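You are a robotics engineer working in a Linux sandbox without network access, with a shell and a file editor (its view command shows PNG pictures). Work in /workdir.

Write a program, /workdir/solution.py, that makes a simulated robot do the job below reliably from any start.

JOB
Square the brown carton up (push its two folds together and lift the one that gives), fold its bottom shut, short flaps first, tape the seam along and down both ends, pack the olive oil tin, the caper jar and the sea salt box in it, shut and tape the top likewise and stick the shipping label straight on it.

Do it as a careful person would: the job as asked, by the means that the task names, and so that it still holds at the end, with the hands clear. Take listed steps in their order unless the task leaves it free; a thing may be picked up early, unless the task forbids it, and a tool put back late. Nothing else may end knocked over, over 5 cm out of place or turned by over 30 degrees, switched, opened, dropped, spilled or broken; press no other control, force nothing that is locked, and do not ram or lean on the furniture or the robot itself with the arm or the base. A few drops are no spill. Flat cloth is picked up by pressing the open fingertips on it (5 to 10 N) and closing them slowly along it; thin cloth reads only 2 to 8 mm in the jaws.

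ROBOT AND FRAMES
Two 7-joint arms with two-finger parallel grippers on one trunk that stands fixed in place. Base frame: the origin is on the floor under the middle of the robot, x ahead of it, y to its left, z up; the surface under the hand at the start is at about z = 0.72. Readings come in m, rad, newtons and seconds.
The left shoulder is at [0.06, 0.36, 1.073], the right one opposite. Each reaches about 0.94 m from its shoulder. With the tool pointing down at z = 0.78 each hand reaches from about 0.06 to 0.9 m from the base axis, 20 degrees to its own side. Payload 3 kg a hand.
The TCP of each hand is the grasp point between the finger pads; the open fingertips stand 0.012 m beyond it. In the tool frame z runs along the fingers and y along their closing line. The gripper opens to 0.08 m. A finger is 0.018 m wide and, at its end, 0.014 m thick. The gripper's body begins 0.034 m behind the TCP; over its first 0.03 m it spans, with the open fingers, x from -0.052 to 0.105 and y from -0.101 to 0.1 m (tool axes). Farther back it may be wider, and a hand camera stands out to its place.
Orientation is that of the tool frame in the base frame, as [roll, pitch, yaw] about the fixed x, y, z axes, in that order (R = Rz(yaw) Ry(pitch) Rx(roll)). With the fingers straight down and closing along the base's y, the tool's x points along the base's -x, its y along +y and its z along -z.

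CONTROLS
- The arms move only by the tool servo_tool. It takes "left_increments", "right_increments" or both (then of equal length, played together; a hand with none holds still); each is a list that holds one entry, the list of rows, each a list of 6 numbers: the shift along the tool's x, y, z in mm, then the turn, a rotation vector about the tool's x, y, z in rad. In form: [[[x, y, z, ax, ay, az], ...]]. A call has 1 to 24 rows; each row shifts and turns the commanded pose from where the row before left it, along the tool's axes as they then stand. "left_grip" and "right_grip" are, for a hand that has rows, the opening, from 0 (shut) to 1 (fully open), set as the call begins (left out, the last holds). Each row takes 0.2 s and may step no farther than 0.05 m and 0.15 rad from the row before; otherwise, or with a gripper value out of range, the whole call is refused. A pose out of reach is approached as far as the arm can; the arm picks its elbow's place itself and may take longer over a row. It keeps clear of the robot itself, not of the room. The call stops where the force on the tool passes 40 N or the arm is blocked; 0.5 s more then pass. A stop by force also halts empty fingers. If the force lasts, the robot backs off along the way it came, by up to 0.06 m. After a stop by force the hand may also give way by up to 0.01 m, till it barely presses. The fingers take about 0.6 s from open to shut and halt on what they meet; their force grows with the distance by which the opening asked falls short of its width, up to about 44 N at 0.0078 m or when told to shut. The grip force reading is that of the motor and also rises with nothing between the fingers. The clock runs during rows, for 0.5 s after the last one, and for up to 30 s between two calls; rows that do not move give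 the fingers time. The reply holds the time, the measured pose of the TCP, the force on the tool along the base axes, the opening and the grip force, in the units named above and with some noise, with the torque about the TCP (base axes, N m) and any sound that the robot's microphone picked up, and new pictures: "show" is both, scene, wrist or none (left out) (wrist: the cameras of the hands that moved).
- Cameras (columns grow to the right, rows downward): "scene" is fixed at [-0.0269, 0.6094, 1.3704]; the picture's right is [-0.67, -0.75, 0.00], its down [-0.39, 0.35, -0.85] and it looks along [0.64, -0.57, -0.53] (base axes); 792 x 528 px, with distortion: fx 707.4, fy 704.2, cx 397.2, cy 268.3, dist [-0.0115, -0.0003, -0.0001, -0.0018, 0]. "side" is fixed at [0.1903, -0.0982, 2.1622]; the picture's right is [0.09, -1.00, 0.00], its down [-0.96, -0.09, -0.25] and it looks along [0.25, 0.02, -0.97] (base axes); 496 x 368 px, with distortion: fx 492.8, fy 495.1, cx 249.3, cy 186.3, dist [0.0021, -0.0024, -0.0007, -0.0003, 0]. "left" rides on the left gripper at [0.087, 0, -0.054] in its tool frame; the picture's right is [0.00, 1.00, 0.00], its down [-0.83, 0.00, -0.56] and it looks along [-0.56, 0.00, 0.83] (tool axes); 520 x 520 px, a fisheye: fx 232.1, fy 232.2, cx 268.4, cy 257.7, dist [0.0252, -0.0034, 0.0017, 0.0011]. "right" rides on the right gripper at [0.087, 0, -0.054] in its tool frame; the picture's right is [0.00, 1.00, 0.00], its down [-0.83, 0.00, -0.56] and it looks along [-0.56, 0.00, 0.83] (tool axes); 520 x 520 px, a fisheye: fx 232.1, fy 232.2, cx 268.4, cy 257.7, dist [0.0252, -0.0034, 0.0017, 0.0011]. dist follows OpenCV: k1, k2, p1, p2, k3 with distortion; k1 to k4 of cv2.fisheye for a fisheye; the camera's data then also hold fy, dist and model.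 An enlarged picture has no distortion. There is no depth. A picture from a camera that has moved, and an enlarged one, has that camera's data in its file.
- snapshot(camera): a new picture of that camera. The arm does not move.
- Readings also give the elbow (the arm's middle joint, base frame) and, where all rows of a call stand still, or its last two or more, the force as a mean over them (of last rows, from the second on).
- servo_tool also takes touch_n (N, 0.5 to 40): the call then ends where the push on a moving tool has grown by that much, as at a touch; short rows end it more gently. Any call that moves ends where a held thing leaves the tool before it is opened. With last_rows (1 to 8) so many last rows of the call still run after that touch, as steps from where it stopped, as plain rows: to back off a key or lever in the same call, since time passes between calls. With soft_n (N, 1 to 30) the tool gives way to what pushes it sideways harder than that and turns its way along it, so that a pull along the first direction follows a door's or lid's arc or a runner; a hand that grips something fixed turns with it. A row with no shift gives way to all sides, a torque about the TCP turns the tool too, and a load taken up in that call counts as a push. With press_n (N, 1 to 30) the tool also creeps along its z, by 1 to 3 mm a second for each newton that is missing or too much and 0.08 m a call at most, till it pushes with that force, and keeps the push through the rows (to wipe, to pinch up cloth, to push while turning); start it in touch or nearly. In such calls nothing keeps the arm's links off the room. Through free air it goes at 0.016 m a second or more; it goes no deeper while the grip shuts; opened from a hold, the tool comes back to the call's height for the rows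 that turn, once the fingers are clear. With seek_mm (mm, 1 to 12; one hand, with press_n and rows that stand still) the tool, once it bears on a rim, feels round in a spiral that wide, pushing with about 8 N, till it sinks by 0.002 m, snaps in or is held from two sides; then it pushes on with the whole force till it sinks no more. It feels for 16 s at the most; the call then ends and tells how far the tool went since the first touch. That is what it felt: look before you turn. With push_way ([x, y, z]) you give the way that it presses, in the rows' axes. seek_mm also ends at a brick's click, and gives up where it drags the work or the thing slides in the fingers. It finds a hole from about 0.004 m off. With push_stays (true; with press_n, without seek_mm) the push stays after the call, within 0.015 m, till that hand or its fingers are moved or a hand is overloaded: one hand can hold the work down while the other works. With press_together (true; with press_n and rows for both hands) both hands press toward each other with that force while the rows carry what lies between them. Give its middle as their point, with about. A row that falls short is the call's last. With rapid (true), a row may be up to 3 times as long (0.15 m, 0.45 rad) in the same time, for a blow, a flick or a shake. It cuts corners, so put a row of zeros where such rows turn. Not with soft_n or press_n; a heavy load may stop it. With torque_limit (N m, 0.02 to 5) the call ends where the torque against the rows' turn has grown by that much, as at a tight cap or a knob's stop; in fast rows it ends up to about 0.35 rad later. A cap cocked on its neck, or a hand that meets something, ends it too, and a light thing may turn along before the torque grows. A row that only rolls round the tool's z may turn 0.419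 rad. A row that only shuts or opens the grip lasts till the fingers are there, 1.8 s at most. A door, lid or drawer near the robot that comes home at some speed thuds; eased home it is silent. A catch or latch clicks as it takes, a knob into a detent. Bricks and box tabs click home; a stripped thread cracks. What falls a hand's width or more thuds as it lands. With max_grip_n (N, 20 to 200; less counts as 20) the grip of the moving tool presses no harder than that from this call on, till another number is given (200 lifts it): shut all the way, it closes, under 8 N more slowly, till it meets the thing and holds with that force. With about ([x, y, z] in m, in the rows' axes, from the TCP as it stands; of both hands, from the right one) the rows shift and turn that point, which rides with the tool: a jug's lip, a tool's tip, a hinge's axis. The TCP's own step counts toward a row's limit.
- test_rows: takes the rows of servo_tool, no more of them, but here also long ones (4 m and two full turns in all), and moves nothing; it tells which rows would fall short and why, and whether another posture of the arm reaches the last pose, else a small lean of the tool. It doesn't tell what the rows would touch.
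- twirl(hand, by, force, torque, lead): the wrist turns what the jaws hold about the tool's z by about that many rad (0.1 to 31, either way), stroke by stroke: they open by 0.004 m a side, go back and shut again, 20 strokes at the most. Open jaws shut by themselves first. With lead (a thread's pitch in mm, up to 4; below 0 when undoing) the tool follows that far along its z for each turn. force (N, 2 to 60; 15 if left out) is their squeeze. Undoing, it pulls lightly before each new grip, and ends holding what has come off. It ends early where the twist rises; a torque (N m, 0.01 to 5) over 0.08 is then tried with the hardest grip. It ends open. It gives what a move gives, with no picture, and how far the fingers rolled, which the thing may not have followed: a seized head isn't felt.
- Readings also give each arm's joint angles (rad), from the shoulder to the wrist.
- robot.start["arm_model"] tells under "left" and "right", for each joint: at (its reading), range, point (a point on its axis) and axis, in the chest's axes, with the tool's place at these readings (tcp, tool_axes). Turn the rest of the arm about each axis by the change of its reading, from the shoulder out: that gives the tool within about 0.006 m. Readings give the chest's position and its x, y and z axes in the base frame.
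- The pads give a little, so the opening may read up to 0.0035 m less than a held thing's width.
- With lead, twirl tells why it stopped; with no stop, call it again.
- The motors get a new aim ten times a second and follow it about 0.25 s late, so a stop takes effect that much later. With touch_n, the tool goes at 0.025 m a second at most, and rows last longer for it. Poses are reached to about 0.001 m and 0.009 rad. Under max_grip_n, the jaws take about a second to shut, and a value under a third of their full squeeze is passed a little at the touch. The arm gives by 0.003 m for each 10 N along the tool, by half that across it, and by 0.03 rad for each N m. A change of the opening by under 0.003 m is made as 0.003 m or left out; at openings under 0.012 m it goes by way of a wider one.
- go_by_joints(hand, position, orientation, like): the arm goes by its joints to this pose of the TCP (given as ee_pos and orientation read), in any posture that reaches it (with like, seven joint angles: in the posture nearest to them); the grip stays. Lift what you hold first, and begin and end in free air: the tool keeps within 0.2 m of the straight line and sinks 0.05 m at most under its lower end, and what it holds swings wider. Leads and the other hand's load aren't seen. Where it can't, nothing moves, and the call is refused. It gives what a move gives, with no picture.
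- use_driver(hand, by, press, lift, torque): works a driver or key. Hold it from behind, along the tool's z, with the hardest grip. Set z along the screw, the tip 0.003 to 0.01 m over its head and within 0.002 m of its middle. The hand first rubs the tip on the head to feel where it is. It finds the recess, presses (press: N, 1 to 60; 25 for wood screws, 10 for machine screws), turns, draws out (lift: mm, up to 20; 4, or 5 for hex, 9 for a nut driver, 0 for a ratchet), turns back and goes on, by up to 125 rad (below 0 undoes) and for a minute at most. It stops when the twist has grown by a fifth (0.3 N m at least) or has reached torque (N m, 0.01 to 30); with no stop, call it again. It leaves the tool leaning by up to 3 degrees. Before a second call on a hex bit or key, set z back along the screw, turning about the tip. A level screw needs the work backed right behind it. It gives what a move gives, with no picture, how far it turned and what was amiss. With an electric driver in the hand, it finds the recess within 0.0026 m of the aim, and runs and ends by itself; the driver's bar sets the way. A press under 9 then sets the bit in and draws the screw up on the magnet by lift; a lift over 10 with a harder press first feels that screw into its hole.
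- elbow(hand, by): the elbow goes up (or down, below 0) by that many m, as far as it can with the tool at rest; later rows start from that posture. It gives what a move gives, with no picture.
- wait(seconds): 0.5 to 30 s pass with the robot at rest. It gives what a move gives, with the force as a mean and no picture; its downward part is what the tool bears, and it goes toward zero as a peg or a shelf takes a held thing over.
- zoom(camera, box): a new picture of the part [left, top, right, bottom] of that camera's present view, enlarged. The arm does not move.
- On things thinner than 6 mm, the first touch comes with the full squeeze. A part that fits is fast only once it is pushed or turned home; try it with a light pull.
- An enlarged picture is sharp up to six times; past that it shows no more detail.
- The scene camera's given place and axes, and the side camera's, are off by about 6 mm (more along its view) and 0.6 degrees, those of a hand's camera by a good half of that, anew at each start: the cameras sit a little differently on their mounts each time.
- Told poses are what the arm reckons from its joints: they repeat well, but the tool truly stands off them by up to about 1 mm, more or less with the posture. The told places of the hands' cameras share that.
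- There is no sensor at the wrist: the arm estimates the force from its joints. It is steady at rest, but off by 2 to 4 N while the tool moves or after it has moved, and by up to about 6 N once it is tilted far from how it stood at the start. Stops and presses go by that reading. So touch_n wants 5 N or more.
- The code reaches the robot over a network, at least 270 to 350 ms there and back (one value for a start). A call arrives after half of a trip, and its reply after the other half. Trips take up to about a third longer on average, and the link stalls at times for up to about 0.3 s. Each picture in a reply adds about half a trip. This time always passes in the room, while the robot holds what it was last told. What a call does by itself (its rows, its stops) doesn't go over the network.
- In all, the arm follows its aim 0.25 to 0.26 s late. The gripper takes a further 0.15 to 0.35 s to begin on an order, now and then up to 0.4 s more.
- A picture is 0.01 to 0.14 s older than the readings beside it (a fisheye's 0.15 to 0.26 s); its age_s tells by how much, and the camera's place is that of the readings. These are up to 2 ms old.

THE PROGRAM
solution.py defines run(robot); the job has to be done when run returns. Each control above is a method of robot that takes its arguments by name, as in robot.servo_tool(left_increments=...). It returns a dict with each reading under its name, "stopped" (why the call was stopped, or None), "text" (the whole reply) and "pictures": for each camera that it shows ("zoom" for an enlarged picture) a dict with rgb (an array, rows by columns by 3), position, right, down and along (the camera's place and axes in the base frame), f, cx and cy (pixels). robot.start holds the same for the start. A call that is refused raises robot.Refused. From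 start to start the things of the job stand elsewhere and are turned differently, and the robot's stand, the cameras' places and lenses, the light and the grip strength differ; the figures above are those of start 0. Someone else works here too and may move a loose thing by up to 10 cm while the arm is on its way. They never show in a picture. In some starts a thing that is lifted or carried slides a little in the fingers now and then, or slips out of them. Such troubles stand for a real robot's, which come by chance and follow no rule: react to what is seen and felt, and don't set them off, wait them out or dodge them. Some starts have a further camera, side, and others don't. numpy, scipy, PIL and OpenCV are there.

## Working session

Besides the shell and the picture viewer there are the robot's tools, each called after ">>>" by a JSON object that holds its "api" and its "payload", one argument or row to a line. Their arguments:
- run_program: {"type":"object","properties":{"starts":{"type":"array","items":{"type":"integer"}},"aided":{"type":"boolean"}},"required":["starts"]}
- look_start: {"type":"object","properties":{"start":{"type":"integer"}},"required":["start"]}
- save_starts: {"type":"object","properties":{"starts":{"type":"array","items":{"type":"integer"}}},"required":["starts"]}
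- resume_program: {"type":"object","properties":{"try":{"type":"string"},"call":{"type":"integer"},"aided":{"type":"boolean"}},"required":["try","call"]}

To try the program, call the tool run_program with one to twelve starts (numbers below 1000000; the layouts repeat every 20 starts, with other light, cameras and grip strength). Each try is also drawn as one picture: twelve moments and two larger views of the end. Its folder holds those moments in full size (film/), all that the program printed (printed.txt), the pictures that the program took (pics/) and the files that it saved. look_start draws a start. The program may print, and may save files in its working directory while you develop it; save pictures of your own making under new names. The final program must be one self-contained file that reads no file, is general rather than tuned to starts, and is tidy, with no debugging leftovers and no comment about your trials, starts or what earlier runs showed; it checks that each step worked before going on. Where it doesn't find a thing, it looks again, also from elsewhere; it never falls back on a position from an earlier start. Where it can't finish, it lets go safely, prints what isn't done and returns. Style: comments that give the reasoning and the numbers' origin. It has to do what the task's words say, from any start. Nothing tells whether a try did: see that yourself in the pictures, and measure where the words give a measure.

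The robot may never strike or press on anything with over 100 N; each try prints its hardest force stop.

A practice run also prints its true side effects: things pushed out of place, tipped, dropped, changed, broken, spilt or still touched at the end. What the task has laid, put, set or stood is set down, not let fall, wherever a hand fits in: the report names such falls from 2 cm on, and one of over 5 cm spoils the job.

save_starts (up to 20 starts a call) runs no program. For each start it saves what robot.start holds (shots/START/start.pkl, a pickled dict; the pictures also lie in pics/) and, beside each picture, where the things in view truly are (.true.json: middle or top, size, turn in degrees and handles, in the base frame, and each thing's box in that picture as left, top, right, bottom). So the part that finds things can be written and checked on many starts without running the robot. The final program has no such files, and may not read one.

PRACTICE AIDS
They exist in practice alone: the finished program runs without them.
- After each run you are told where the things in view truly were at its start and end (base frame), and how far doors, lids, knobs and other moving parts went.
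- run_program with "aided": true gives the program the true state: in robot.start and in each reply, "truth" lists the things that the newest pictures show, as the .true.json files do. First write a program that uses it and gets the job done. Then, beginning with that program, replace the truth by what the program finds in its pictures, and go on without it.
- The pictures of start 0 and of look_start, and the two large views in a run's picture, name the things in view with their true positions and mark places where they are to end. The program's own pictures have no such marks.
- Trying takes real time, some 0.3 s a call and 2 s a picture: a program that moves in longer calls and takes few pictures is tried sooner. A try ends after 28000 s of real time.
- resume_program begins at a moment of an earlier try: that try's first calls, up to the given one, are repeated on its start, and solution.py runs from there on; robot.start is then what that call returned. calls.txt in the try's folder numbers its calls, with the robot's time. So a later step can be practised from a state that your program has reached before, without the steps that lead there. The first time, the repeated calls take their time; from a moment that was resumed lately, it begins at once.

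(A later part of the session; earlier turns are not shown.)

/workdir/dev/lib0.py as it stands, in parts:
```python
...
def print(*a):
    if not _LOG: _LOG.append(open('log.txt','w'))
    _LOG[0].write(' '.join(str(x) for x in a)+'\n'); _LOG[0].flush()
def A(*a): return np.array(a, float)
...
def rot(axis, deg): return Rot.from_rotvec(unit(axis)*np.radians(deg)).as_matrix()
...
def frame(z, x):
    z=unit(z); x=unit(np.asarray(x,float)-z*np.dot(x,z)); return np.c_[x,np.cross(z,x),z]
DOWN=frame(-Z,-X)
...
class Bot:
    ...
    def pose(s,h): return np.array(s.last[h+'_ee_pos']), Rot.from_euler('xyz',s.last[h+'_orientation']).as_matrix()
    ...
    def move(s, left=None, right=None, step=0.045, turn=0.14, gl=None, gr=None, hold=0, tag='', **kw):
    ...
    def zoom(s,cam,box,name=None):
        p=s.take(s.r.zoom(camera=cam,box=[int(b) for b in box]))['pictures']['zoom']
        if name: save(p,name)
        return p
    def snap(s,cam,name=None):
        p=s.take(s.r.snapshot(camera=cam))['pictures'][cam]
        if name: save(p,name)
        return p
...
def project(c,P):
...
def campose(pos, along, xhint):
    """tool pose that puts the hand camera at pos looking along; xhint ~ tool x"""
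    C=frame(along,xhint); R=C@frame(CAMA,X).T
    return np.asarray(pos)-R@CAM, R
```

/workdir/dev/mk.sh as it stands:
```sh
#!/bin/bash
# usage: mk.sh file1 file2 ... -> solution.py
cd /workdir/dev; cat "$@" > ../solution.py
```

View /tmp/a.jpg

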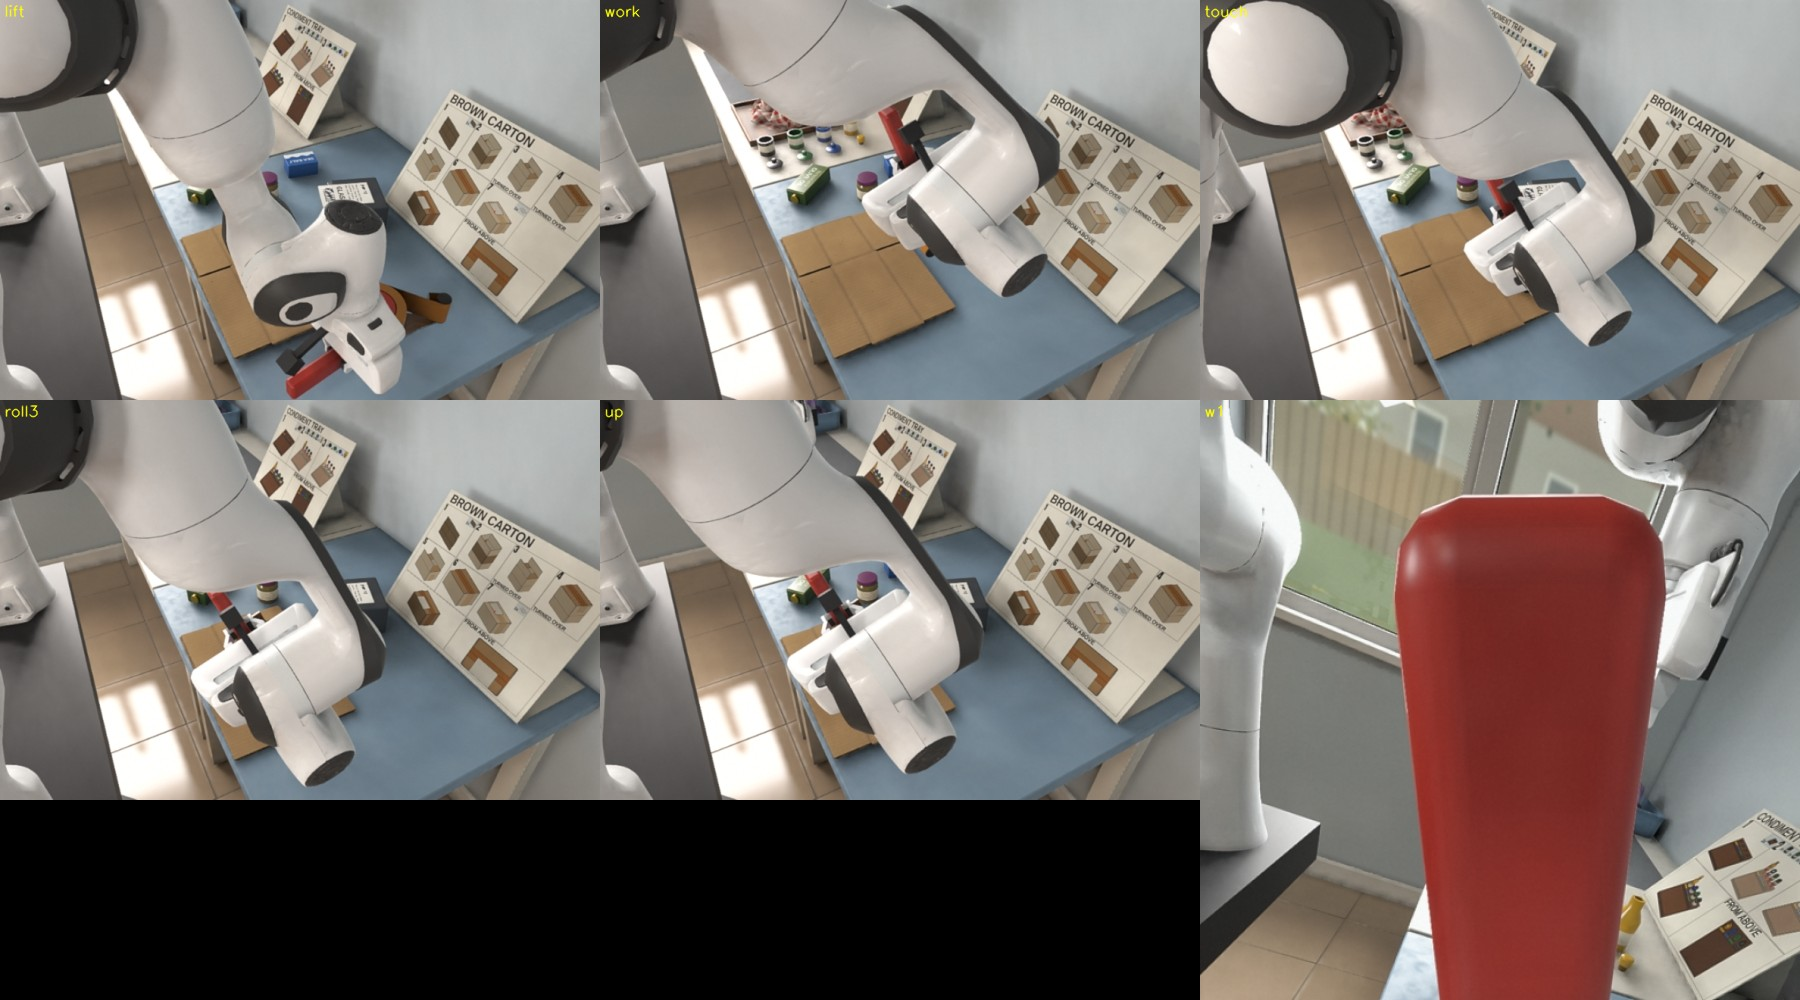

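View /workdir/runs/007_start6/film.png

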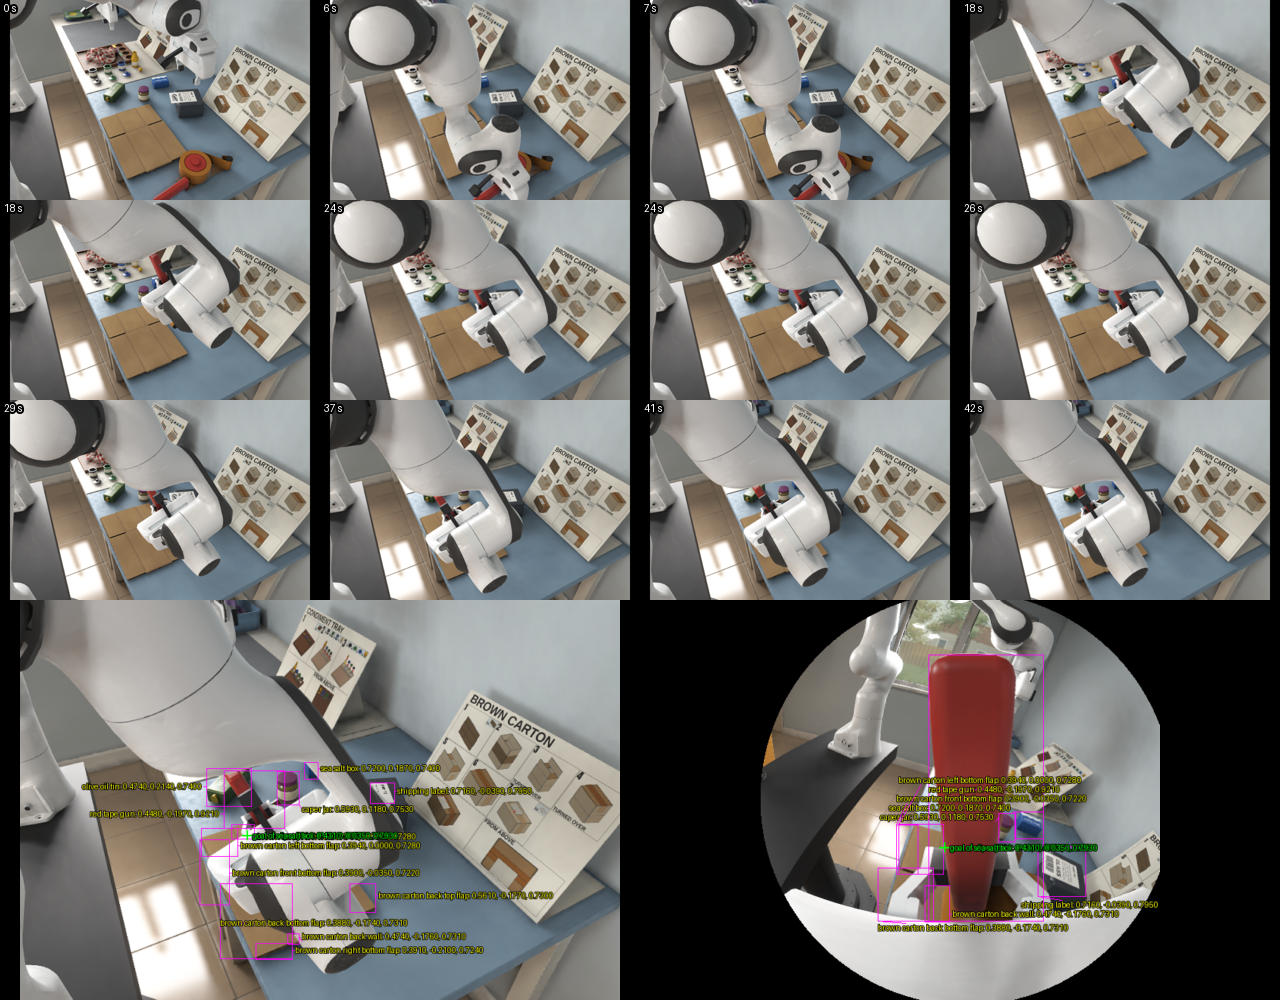

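```bash
cd /workdir; cat > dev/e5.py <<'E'
T=0.72
def run(robot):
    b=Bot(robot)
    Tg=A(0.03,0,0.002); Rg=DOWN; ROLLER=A(0.222,-0.0336,0); G0=np.c_[-Z,X,-Y]
    def gun(P,lean):
        Gw=rot(Y,-lean)@G0
        return P+Gw@(Tg-ROLLER),Gw@Rg
    p,R=b.pose('right'); P=p-gun(A(0,0,0),20)[0]; print(P)
    b.move(left=(A(0.5,0.1,1.0),frame(-Z,Y)))
    b.move(left=campose(A(0.50,0.02,0.88),A(0,-0.2,-0.11),A(0,1,-2)),tag='obs')
    def look(n):
        c=b.snap('left'); u,v=project(c,P+A(0.03,0,0.02)); b.zoom('left',[u-90,v-90,u+90,v+90],n)
    look('a')
    b.move(right=gun(P+A(0,0,0.02),20),step=0.005,hold=3,tag='up'); look('b')
    b.move(right=gun(P+A(0,0,0.02),-25),step=0.01,hold=3,tag='tilt'); look('c')
    b.move(right=gun(P+A(0,0,0.0),-25),step=0.002,hold=3,tag='dn'); look('d')
    b.move(right=gun(P+A(-0.03,0,0.0),-25),step=0.004,hold=3,tag='roll'); look('e')
    b.move(right=gun(P+A(-0.03,0,0.04),-25),step=0.004,hold=3,tag='up'); look('f')
E
dev/mk.sh lib0.py e5.py
```

```text
(no output)
```

>>> {"api": "resume_program", "payload": {
  "try": "007_start6",
  "call": 19
}}

```text
start 6: the program ran to its end; ended at 66 s after 19 calls; force stops 0; side effects: order gun is still touched; picture: runs/008_start6/film.png
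truly, at the start (base frame, m): brown carton middle [0.476, -0.036, 0.722], turned -91.0 degrees; olive oil tin middle [0.474, 0.214, 0.74], turned -140.0 degrees; brown carton inside top [0.431, -0.035, 0.793], turned -91.0 degrees; caper jar middle [0.593, 0.118, 0.753], turned 103.0 degrees; sea salt box middle [0.72, 0.187, 0.74], turned 168.0 degrees; shipping label middle [0.716, -0.039, 0.795], turned -111.0 degrees; brown carton back top flap middle [0.561, -0.177, 0.731], turned to 0.0 degrees (shut 90.0, open 0.0); brown carton right top flap middle [0.556, -0.212, 0.724], turned to -0.0 degrees (shut 90.0, open 0.0); red tape gun middle [0.54, -0.366, 0.749], turned 9.0 degrees; green lid middle [0.513, 0.365, 0.732], turned -90.0 degrees; brown carton back wall middle [0.474, -0.176, 0.731], turned to 178.0 degrees (shut 90.0, open 0.0); blue lid middle [0.598, 0.365, 0.732], turned -90.0 degrees; label feeder middle [0.74, -0.048, 0.757], turned -111.0 degrees; black lid middle [0.428, 0.365, 0.732], turned -90.0 degrees; oregano pot middle [0.513, 0.44, 0.743], turned -90.0 degrees; brown carton right wall middle [0.474, -0.211, 0.724], turned to 2.0 degrees (shut 90.0, open 0.0)
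truly, at the end (base frame, m): olive oil tin middle [0.474, 0.214, 0.74], turned -140.0 degrees; brown carton inside top [0.431, -0.035, 0.793], turned -91.0 degrees; caper jar middle [0.593, 0.118, 0.753], turned 103.0 degrees; sea salt box middle [0.72, 0.187, 0.74], turned 168.0 degrees; shipping label middle [0.716, -0.039, 0.795], turned -111.0 degrees; red tape gun middle [0.518, -0.196, 0.885], turned -179.0 degrees; brown carton left wall middle [0.476, -0.001, 0.728], turned to 2.0 degrees (shut 90.0, open 0.0); brown carton front top flap middle [0.562, -0.037, 0.722], turned to -0.0 degrees (shut 90.0, open 0.0); brown carton back wall middle [0.474, -0.176, 0.731], turned to 178.0 degrees (shut 90.0, open 0.0); brown carton left top flap middle [0.559, -0.002, 0.728], turned to 0.0 degrees (shut 90.0, open 0.0); brown carton back top flap middle [0.561, -0.177, 0.73], turned to 0.4 degrees (shut 90.0, open 0.0); brown carton front bottom flap middle [0.39, -0.035, 0.722], turned to -0.0 degrees (shut 90.0, open 0.0); brown carton left bottom flap middle [0.394, 0.0, 0.728], turned to 0.0 degrees (shut 90.0, open 0.0); brown carton right wall middle [0.474, -0.211, 0.724], turned to 2.0 degrees (shut 90.0, open 0.0); brown carton back bottom flap middle [0.388, -0.174, 0.73], turned to 0.4 degrees (shut 90.0, open 0.0); brown carton right top flap middle [0.556, -0.212, 0.724], turned to 0.0 degrees (shut 90.0, open 0.0)
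truly, parts that move: brown carton back top flap turns from 90 (shut) to 0 (open) degrees: 0 at the start, 0 to 0.5 on the way, 0.4 at the end; brown carton right top flap turns from 90 (shut) to 0 (open) degrees: -0 at the start, -0 to -0 on the way, 0 at the end; brown carton back wall turns from 90 (shut) to 0 (open) degrees: 178 at the start, 178 to 178 on the way, 178 at the end; brown carton right wall turns from 90 (shut) to 0 (open) degrees: 2 at the start, 2 to 2 on the way, 2 at the end; brown carton right bottom flap turns from 90 (shut) to 0 (open) degrees: -0 at the start, -0 to -0 on the way, 0 at the end; brown carton back bottom flap turns from 90 (shut) to 0 (open) degrees: 0 at the start, 0 to 0.4 on the way, 0.4 at the end; brown carton front top flap turns from 90 (shut) to 0 (open) degrees: 0 at the start, 0 to 0 on the way, -0 at the end; brown carton left top flap turns from 90 (shut) to 0 (open) degrees: 0 at the start, 0 to 0 on the way, 0 at the end
```

```bash
cd /workdir; dev/L; dev/M 3 520 a b c d e f
```

```text
/workdir/runs/008_start6
[ 0.4466 -0.1965  0.7482]
#2 obs l p(500,-82,871) e(0,-0,0) a0.4 F(1.0,-0.1,-1.2) o80.0
#5 up r p(412,-199,958) e(-0,-0,-2) a1.1 F(4.0,-2.3,-3.5) o22.1
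#8 tilt r p(558,-199,923) e(-1,-0,-5) a0.9 F(1.6,-1.5,-1.9) o22.1
#11 dn r p(556,-198,905) e(-2,0,-3) a2.0 F(3.8,-3.3,5.9) o22.1
#14 roll r p(527,-199,905) e(-1,-0,-3) a1.7 F(3.8,-1.7,2.1) o22.1
#17 up r p(527,-198,944) e(-1,0,-4) a0.9 F(4.2,-1.1,-3.3) o22.1
```

View /tmp/a.jpg

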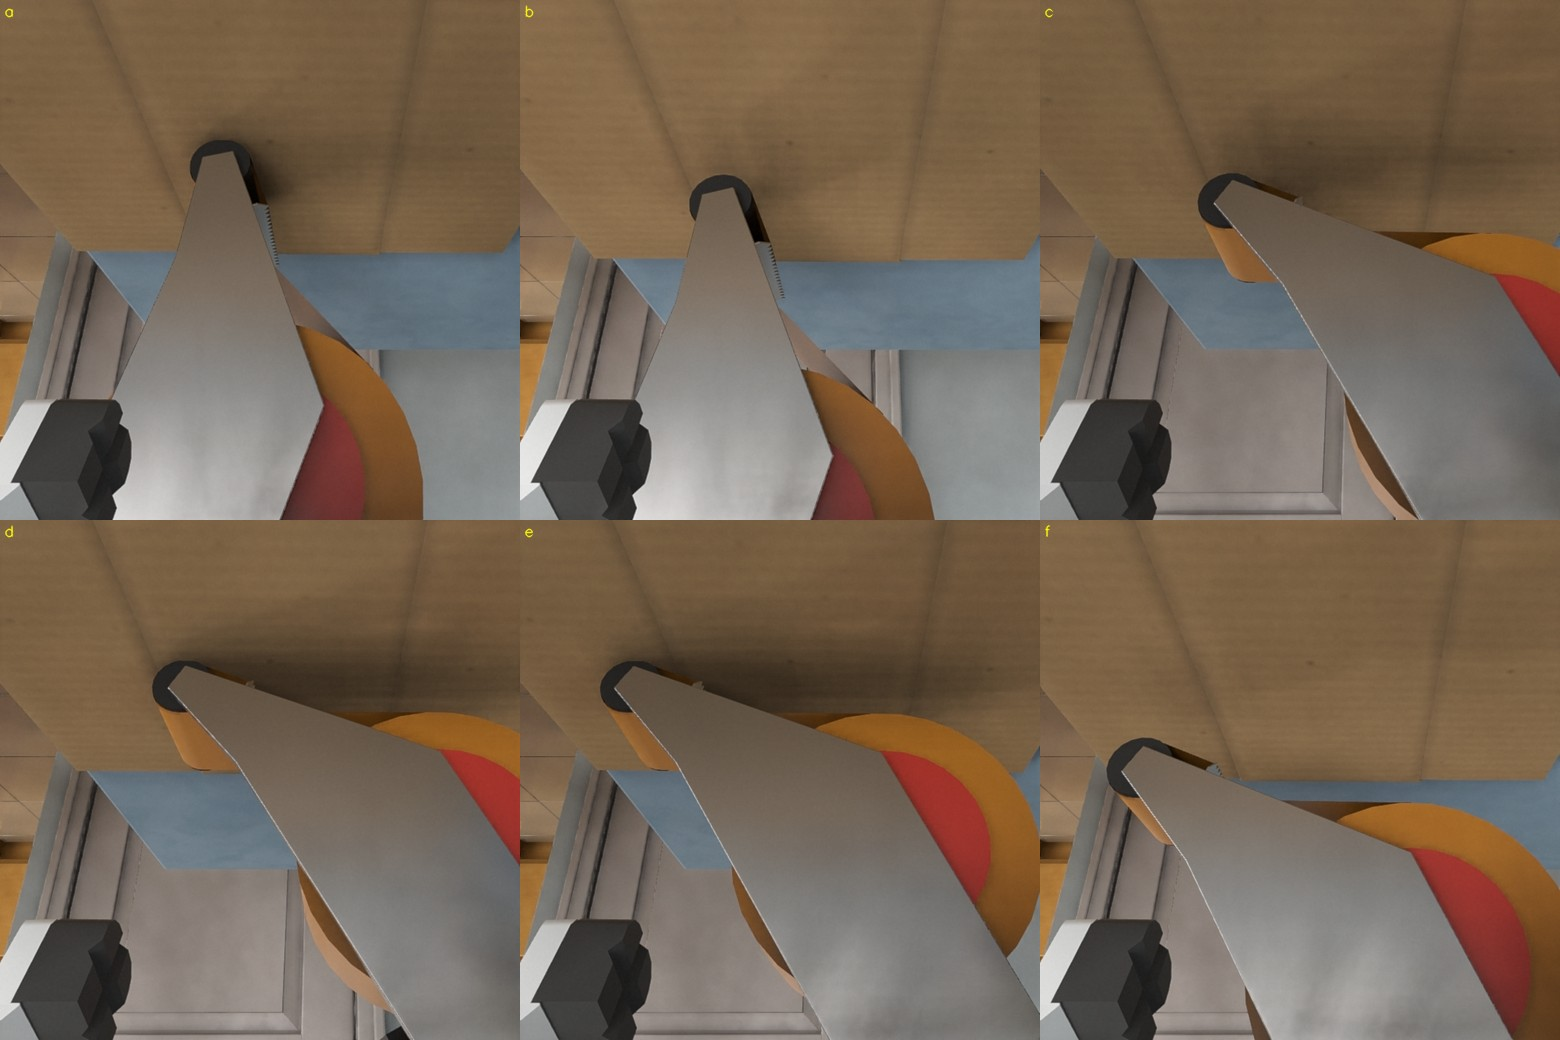

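```bash
cd /workdir; cat > dev/e5.py <<'E'
T=0.72
def run(robot):
    b=Bot(robot)
    Tg=A(0.03,0,0.002); Rg=DOWN; ROLLER=A(0.222,-0.0336,0); G0=np.c_[-Z,X,-Y]
    def gun(P,lean):
        Gw=rot(Y,-lean)@G0
        return P+Gw@(Tg-ROLLER),Gw@Rg
    P=A(0.51,-0.001,0.7303+0.0125)
    b.move(left=(A(0.5,0.3,1.0),frame(-Z,Y)))
    b.move(left=campose(A(0.48,0.22,0.90),A(0,-0.2,-0.13),A(0,1,-2)),tag='obs')
    def look(n):
        c=b.snap('left'); u,v=project(c,A(0.47,0,0.75)); b.zoom('left',[u-90,v-90,u+90,v+90],n)
    b.move(right=gun(P+A(0,0,0.02),10),step=0.03,hold=3,tag='up')
    b.move(right=gun(P+A(0,0,-0.001),10),step=0.002,hold=3,tag='dn'); look('a')
    b.move(right=gun(P+A(-0.05,0,-0.001),10),step=0.004,hold=3,tag='roll'); look('b')
    b.move(right=gun(P+A(-0.05,0,-0.003),10),step=0.002,hold=3,tag='more')
    b.move(right=gun(P+A(-0.11,0,-0.003),10),step=0.004,hold=3,tag='roll'); look('c')
    b.move(right=gun(P+A(-0.11,0,0.03),10),step=0.004,hold=3,tag='up'); look('d')
E
dev/mk.sh lib0.py e5.py
```

```text
(no output)
```

>>> {"api": "resume_program", "payload": {
  "try": "007_start6",
  "call": 8
}}

```text
start 6: the program ran to its end; ended at 48 s after 16 calls; force stops 0; side effects: order gun is still touched; picture: runs/009_start6/film.png
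truly, at the start (base frame, m): brown carton middle [0.476, -0.036, 0.722], turned -91.0 degrees; olive oil tin middle [0.474, 0.214, 0.74], turned -140.0 degrees; brown carton inside top [0.431, -0.035, 0.793], turned -91.0 degrees; caper jar middle [0.593, 0.118, 0.753], turned 103.0 degrees; sea salt box middle [0.72, 0.187, 0.74], turned 168.0 degrees; shipping label middle [0.716, -0.039, 0.795], turned -111.0 degrees; brown carton back top flap middle [0.561, -0.177, 0.731], turned to 0.0 degrees (shut 90.0, open 0.0); brown carton right top flap middle [0.556, -0.212, 0.724], turned to -0.0 degrees (shut 90.0, open 0.0); red tape gun middle [0.54, -0.366, 0.749], turned 9.0 degrees; green lid middle [0.513, 0.365, 0.732], turned -90.0 degrees; brown carton back wall middle [0.474, -0.176, 0.731], turned to 178.0 degrees (shut 90.0, open 0.0); blue lid middle [0.598, 0.365, 0.732], turned -90.0 degrees; label feeder middle [0.74, -0.048, 0.757], turned -111.0 degrees; black lid middle [0.428, 0.365, 0.732], turned -90.0 degrees; oregano pot middle [0.513, 0.44, 0.743], turned -90.0 degrees; brown carton right wall middle [0.474, -0.211, 0.724], turned to 2.0 degrees (shut 90.0, open 0.0)
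truly, at the end (base frame, m): brown carton middle [0.476, -0.036, 0.722], turned -91.0 degrees; olive oil tin middle [0.474, 0.214, 0.74], turned -140.0 degrees; brown carton inside top [0.431, -0.035, 0.794], turned -91.0 degrees; caper jar middle [0.593, 0.118, 0.753], turned 103.0 degrees; sea salt box middle [0.72, 0.187, 0.74], turned 168.0 degrees; shipping label middle [0.716, -0.039, 0.795], turned -111.0 degrees; red tape gun middle [0.428, -0.001, 0.915], turned -3.0 degrees; brown carton left wall middle [0.476, -0.001, 0.728], turned to 2.0 degrees (shut 90.0, open 0.0); brown carton left top flap middle [0.559, -0.002, 0.728], turned to 0.0 degrees (shut 90.0, open 0.0); brown carton left bottom flap middle [0.394, 0.0, 0.728], turned to 0.4 degrees (shut 90.0, open 0.0); brown carton front top flap middle [0.562, -0.037, 0.722], turned to 0.0 degrees (shut 90.0, open 0.0); brown carton front bottom flap middle [0.39, -0.035, 0.722], turned to -0.0 degrees (shut 90.0, open 0.0); green lid middle [0.513, 0.365, 0.732], turned -90.0 degrees; brown carton back bottom flap middle [0.388, -0.175, 0.731], turned to 0.0 degrees (shut 90.0, open 0.0); black lid middle [0.428, 0.365, 0.732], turned -90.0 degrees; brown carton back wall middle [0.474, -0.176, 0.731], turned to 178.0 degrees (shut 90.0, open 0.0)
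truly, parts that move: brown carton back top flap turns from 90 (shut) to 0 (open) degrees: 0 at the start, 0 to 0 on the way, 0 at the end; brown carton right top flap turns from 90 (shut) to 0 (open) degrees: -0 at the start, -0 to -0 on the way, -0 at the end; brown carton back wall turns from 90 (shut) to 0 (open) degrees: 178 at the start, 178 to 178 on the way, 178 at the end; brown carton right wall turns from 90 (shut) to 0 (open) degrees: 2 at the start, 2 to 2 on the way, 2 at the end; brown carton right bottom flap turns from 90 (shut) to 0 (open) degrees: -0 at the start, -0 to -0 on the way, -0 at the end; brown carton back bottom flap turns from 90 (shut) to 0 (open) degrees: 0 at the start, 0 to 0 on the way, 0 at the end; brown carton left wall turns from 90 (shut) to 0 (open) degrees: 2 at the start, 2 to 2 on the way, 2 at the end; brown carton left top flap turns from 90 (shut) to 0 (open) degrees: 0 at the start, 0 to 0 on the way, 0 at the end
```

```bash
cd /workdir; dev/L; dev/M 4 450 a b c d
```

```text
/workdir/runs/009_start6
#2 obs l p(480,120,883) e(-0,1,-0) a0.3 F(-0.7,1.0,-0.3) o80.0
#3 up r p(510,-3,958) e(0,0,1) a0.5 F(2.7,-2.3,-1.3) o22.1
#4 dn r p(510,-2,944) e(1,1,7) a0.5 F(0.8,-2.9,14.7) o22.1
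#7 roll r p(462,-2,944) e(2,1,7) a0.8 F(6.5,-1.3,13.1) o22.1
#10 more r p(462,-1,944) e(3,2,9) a0.6 F(5.4,-2.2,18.4) o22.1
#11 roll r p(402,-1,944) e(3,2,9) a1.0 F(4.9,-1.5,17.1) o22.1
#14 up r p(401,-3,969) e(1,0,1) a0.5 F(2.7,-3.1,-4.2) o22.1
```

View /tmp/a.jpg

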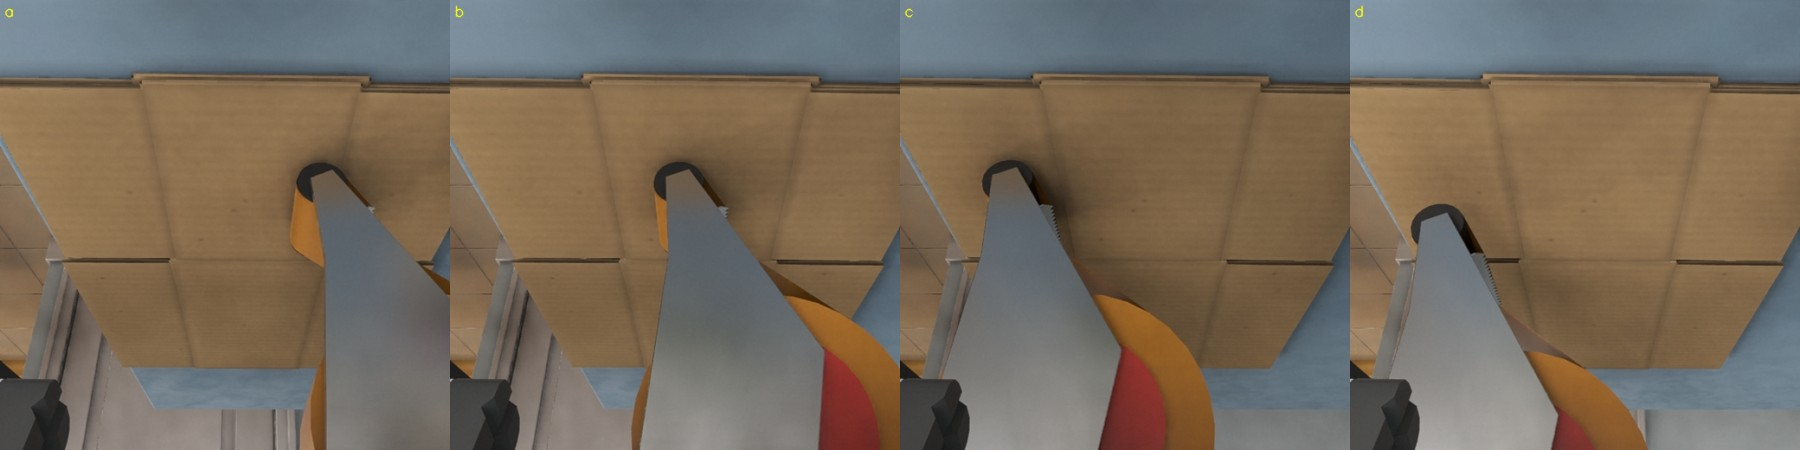

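```bash
cd /workdir
python3 - <<'E'
import numpy as np
t=0.0037
def clear(th,r,lam):
    th,lam=np.radians([th,lam]); d=np.array([np.cos(th),np.sin(th)]); n=np.array([-d[1],d[0]])
    tip=np.array([0,t])+r*d+t*n
    up=np.array([-np.sin(lam),np.cos(lam)]); inn=np.array([np.cos(lam),np.sin(lam)])
    P=lambda a,h: tip+inn*(a-0.009)+up*h
    prof=[P(0.0105,0.03),P(0.0105,0.046),P(0.032,0.046),P(0.032,0.06),P(0.052,0.062),P(0.052,0.2)]
    pts=np.vstack([np.linspace(a,b,20) for a,b in zip(prof,prof[1:])])
    q=pts-np.array([0,t]); rr=q@d; nn=q@n-t; top=t+0.14*d[1]+t
    c=np.where(rr<0.14,nn,np.maximum(nn,pts[:,1]-top)).min()
    return c,P(-0.105,0.046)[1]
for th in range(40,131,10):
    s=f'{th}: '
    for r in (0,0.02,0.04,0.06,0.08,0.09,0.10,0.11):
        ok=[l for l in range(0,80,2) if clear(th,r,l)[0]>0.002 and clear(th,r,l)[1]>0.012]
        s+=f' r{r}:'+(f'{ok[0]}-{ok[-1]}' if ok else '--')
    print(s)
E
```

```text
40:  r0:0-18 r0.02:0-24 r0.04:0-30 r0.06:0-36 r0.08:0-42 r0.09:0-46 r0.1:0-50 r0.11:0-54
50:  r0:0-18 r0.02:0-26 r0.04:0-32 r0.06:0-40 r0.08:0-48 r0.09:0-52 r0.1:0-56 r0.11:0-60
60:  r0:8-18 r0.02:8-26 r0.04:8-34 r0.06:8-42 r0.08:0-52 r0.09:0-56 r0.1:0-62 r0.11:0-68
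70:  r0:18-18 r0.02:18-26 r0.04:18-36 r0.06:18-44 r0.08:10-54 r0.09:10-60 r0.1:0-66 r0.11:0-72
80:  r0:-- r0.02:-- r0.04:28-36 r0.06:28-46 r0.08:20-56 r0.09:20-62 r0.1:0-68 r0.11:0-76
90:  r0:-- r0.02:-- r0.04:-- r0.06:38-46 r0.08:30-56 r0.09:30-62 r0.1:8-70 r0.11:8-76
100:  r0:-- r0.02:-- r0.04:-- r0.06:-- r0.08:40-56 r0.09:40-62 r0.1:22-68 r0.11:18-74
110:  r0:-- r0.02:-- r0.04:-- r0.06:-- r0.08:50-54 r0.09:50-58 r0.1:38-64 r0.11:28-70
120:  r0:-- r0.02:-- r0.04:-- r0.06:-- r0.08:-- r0.09:-- r0.1:56-60 r0.11:38-64
130:  r0:-- r0.02:-- r0.04:-- r0.06:-- r0.08:-- r0.09:-- r0.1:-- r0.11:48-58
```

```bash
cd /workdir; ls; ls dev runs; cat dev/lib0.py
```

```text
dev
pics
runs
shots
solution.py
start0
dev:
L
M
e1.py
e2.py
e3.py
e4.py
e5.py
lib0.py
mk.sh
tab.py

runs:
002_start2
003_start0
004_start5
005_start5
006_start5
007_start6
008_start6
009_start6
import numpy as np, cv2, json, math
from scipy.spatial.transform import Rotation as Rot
np.set_printoptions(precision=4, suppress=True, linewidth=150)
_LOG=[]
def print(*a):
    if not _LOG: _LOG.append(open('log.txt','w'))
    _LOG[0].write(' '.join(str(x) for x in a)+'\n'); _LOG[0].flush()
def A(*a): return np.array(a, float)
def fm(v,k=0): return '('+','.join(f'{x:.{k}f}' for x in v)+')'
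def unit(v): v=np.asarray(v,float); return v/np.linalg.norm(v)
def rot(axis, deg): return Rot.from_rotvec(unit(axis)*np.radians(deg)).as_matrix()
X,Y,Z=np.eye(3)
def frame(z, x):
    z=unit(z); x=unit(np.asarray(x,float)-z*np.dot(x,z)); return np.c_[x,np.cross(z,x),z]
DOWN=frame(-Z,-X)
def down(yaw): return rot(Z,yaw)@DOWN
class Bot:
    def __init__(s, robot):
        s.r=robot; s.last={}; s.truth={}; s.cmd={}; s.n=-1
        s.take(robot.start)
        if 'left_ee_pos' not in s.last: s.take(robot.wait(seconds=0.5))
        for h in ('left','right'): s.cmd[h]=s.pose(h)
    def take(s, r):
        s.n+=1
        s.last.update({k:v for k,v in r.items() if k not in('pictures',)})
        for t in r.get('truth',[]) or []: s.truth[t['name']]=t
        return r
    def pose(s,h): return np.array(s.last[h+'_ee_pos']), Rot.from_euler('xyz',s.last[h+'_orientation']).as_matrix()
    def force(s,h): return np.array(s.last[h+'_contact_force'])
    def q(s,h): return np.array(s.last[h+'_joint angles'])
    def rows(s,h,poses):
        p,R=s.cmd[h]; out=[]
        for p2,R2 in poses:
            out.append([*(R.T@(p2-p)*1000), *Rot.from_matrix(R.T@R2).as_rotvec()]); p,R=p2,R2
        return [[float(v) for v in r] for r in out]
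    def move(s, left=None, right=None, step=0.045, turn=0.14, gl=None, gr=None, hold=0, tag='', **kw):
        ways={h:(w if isinstance(w,list) else [w]) for h,w in (('left',left),('right',right)) if w is not None}
        n=max(len(w) for w in ways.values())
        ways={h:w+[w[-1]]*(n-len(w)) for h,w in ways.items()}
        cur={h:s.cmd[h] for h in ways}; P={h:[] for h in ways}
        for i in range(n):
            k=1; seg={}
            for h in ways:
                p,R=ways[h][i]; p=np.asarray(p,float); p0,R0=cur[h]
                if R is None: R=R0
                rv=Rot.from_matrix(R0.T@R).as_rotvec(); seg[h]=(p0,R0,p,rv); cur[h]=(p,R)
                k=max(k,math.ceil(np.linalg.norm(p-p0)/step-1e-6),math.ceil(np.linalg.norm(rv)/turn-1e-6))
            for h,(p0,R0,p,rv) in seg.items():
                P[h]+=[(p0+(p-p0)*j/k,R0@Rot.from_rotvec(rv*j/k).as_matrix()) for j in range(1,k+1)]
        for h in P: P[h]+=[P[h][-1]]*hold
        N=len(next(iter(P.values()))); show=kw.pop('show',None)
        for a in range(0,N,24):
            args=dict(kw)
            for h in P: args[h+'_increments']=[s.rows(h,P[h][a:a+24])]
            if gl is not None: args['left_grip']=gl/0.08
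            if gr is not None: args['right_grip']=gr/0.08
            if show and a+24>=N: args['show']=show
            r=s.take(s.r.servo_tool(**args))
            for h in P: s.cmd[h]=P[h][a:a+24][-1]
            if r['stopped'] or 'press_n' in kw or 'soft_n' in kw or 'out of reach' in r['text']:
                if r['stopped']: print('  STOP',r['stopped'][:95])
                for h in P: s.cmd[h]=s.pose(h)
                if r['stopped']: break
        s.say(tag,list(P) if tag else [],r)
        return r
    def say(s,tag,hs,r=None):
        for h in hs:
            p,R=s.pose(h); e=(p-s.cmd[h][0])*1000; ea=np.degrees(Rot.from_matrix(R@s.cmd[h][1].T).as_rotvec())
            print(f"#{s.n} {tag} {h[0]} p{fm(p*1000,0)} e{fm(e,0)} a{np.linalg.norm(ea):.1f} F{fm(s.force(h),1)} o{s.last[h+'_opening']*1000:.1f}")
        if r is not None:
            ex=[l for l in r['text'].split('\n') if not l.startswith(('clock','left_','right_','chest','stop')) and 'joints allow' not in l]
            if ex: print('   ',ex)
    def grip(s,h,w,**kw):
        return s.move(**{h:s.cmd[h], 'g'+h[0]:w},**kw)
    def zoom(s,cam,box,name=None):
        p=s.take(s.r.zoom(camera=cam,box=[int(b) for b in box]))['pictures']['zoom']
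        if name: save(p,name)
        return p
    def snap(s,cam,name=None):
        p=s.take(s.r.snapshot(camera=cam))['pictures'][cam]
        if name: save(p,name)
        return p
    def state(s,tag='',cams=('scene',),name=None):
        s.truth={}
        for c in cams: s.snap(c,name and name+'_'+c)
        t=s.truth.get('brown carton'); o=f'   [{tag}] '
        if t: o+=f"C{fm(np.array(t['centre'])*1000)} yaw{t['yaw']} tilt{t['tilt']} "
        for k in sorted(s.truth):
            if 'now' in s.truth[k] and 'carton' in k and abs(s.truth[k]['now'])>0.5: o+=''.join(w[0] if w!='back' else 'k' for w in k.split()[2:])+f"={s.truth[k]['now']:.1f} "
        print(o)
def save(p,name):
    cv2.imwrite(name+'.png',p['rgb'][...,::-1])
    json.dump({k:(np.asarray(v).tolist()) for k,v in p.items() if k!='rgb'},open(name+'.json','w'))
def load(name):
    p=json.load(open(name+'.json')); p['rgb']=cv2.imread(name+'.png')[...,::-1].copy(); return p
def project(c,P):
    P=np.asarray(P,float); v=(P-np.array(c['position']))@np.array([c['right'],c['down'],c['along']]).T
    x,y,z=v[...,0],v[...,1],v[...,2]; m=c.get('model')
    if m=='fisheye':
        r=np.hypot(x,y)+1e-12; t=np.arctan2(r,z); k=c['dist']; d=t*(1+k[0]*t**2+k[1]*t**4+k[2]*t**6+k[3]*t**8); x,y=x/r*d,y/r*d
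    else:
        x,y=x/z,y/z
        if m=='radial':
            k1,k2,p1,p2,k3=c['dist']; r2=x*x+y*y; g=1+k1*r2+k2*r2**2+k3*r2**3
            x,y=x*g+2*p1*x*y+p2*(r2+2*x*x), y*g+p1*(r2+2*y*y)+2*p2*x*y
    return np.stack([c['f']*x+c['cx'],c.get('fy',c['f'])*y+c['cy']],-1)
def rays(c,uv):
    uv=np.asarray(uv,float); x=(uv[...,0]-c['cx'])/c['f']; y=(uv[...,1]-c['cy'])/c.get('fy',c['f'])
    if c.get('model')=='fisheye':
        d=np.hypot(x,y)+1e-12; t=d.copy(); k=c['dist']
        for _ in range(8): t=d/(1+k[0]*t**2+k[1]*t**4+k[2]*t**6+k[3]*t**8)
        v=np.stack([x/d*np.sin(t),y/d*np.sin(t),np.cos(t)],-1)
    else: v=np.stack([x,y,np.ones_like(x)],-1)
    v=v@np.array([c['right'],c['down'],c['along']]); return v/np.linalg.norm(v,axis=-1,keepdims=True)
def onz(c,uv,z):
    v=rays(c,uv); o=np.array(c['position']); return o+v*((z-o[2])/v[...,2])[...,None]
CAM=A(0.087,0,-0.054); CAMA=A(-0.562,0,0.827)
def campose(pos, along, xhint):
    """tool pose that puts the hand camera at pos looking along; xhint ~ tool x"""
    C=frame(along,xhint); R=C@frame(CAMA,X).T
    return np.asarray(pos)-R@CAM, R
```

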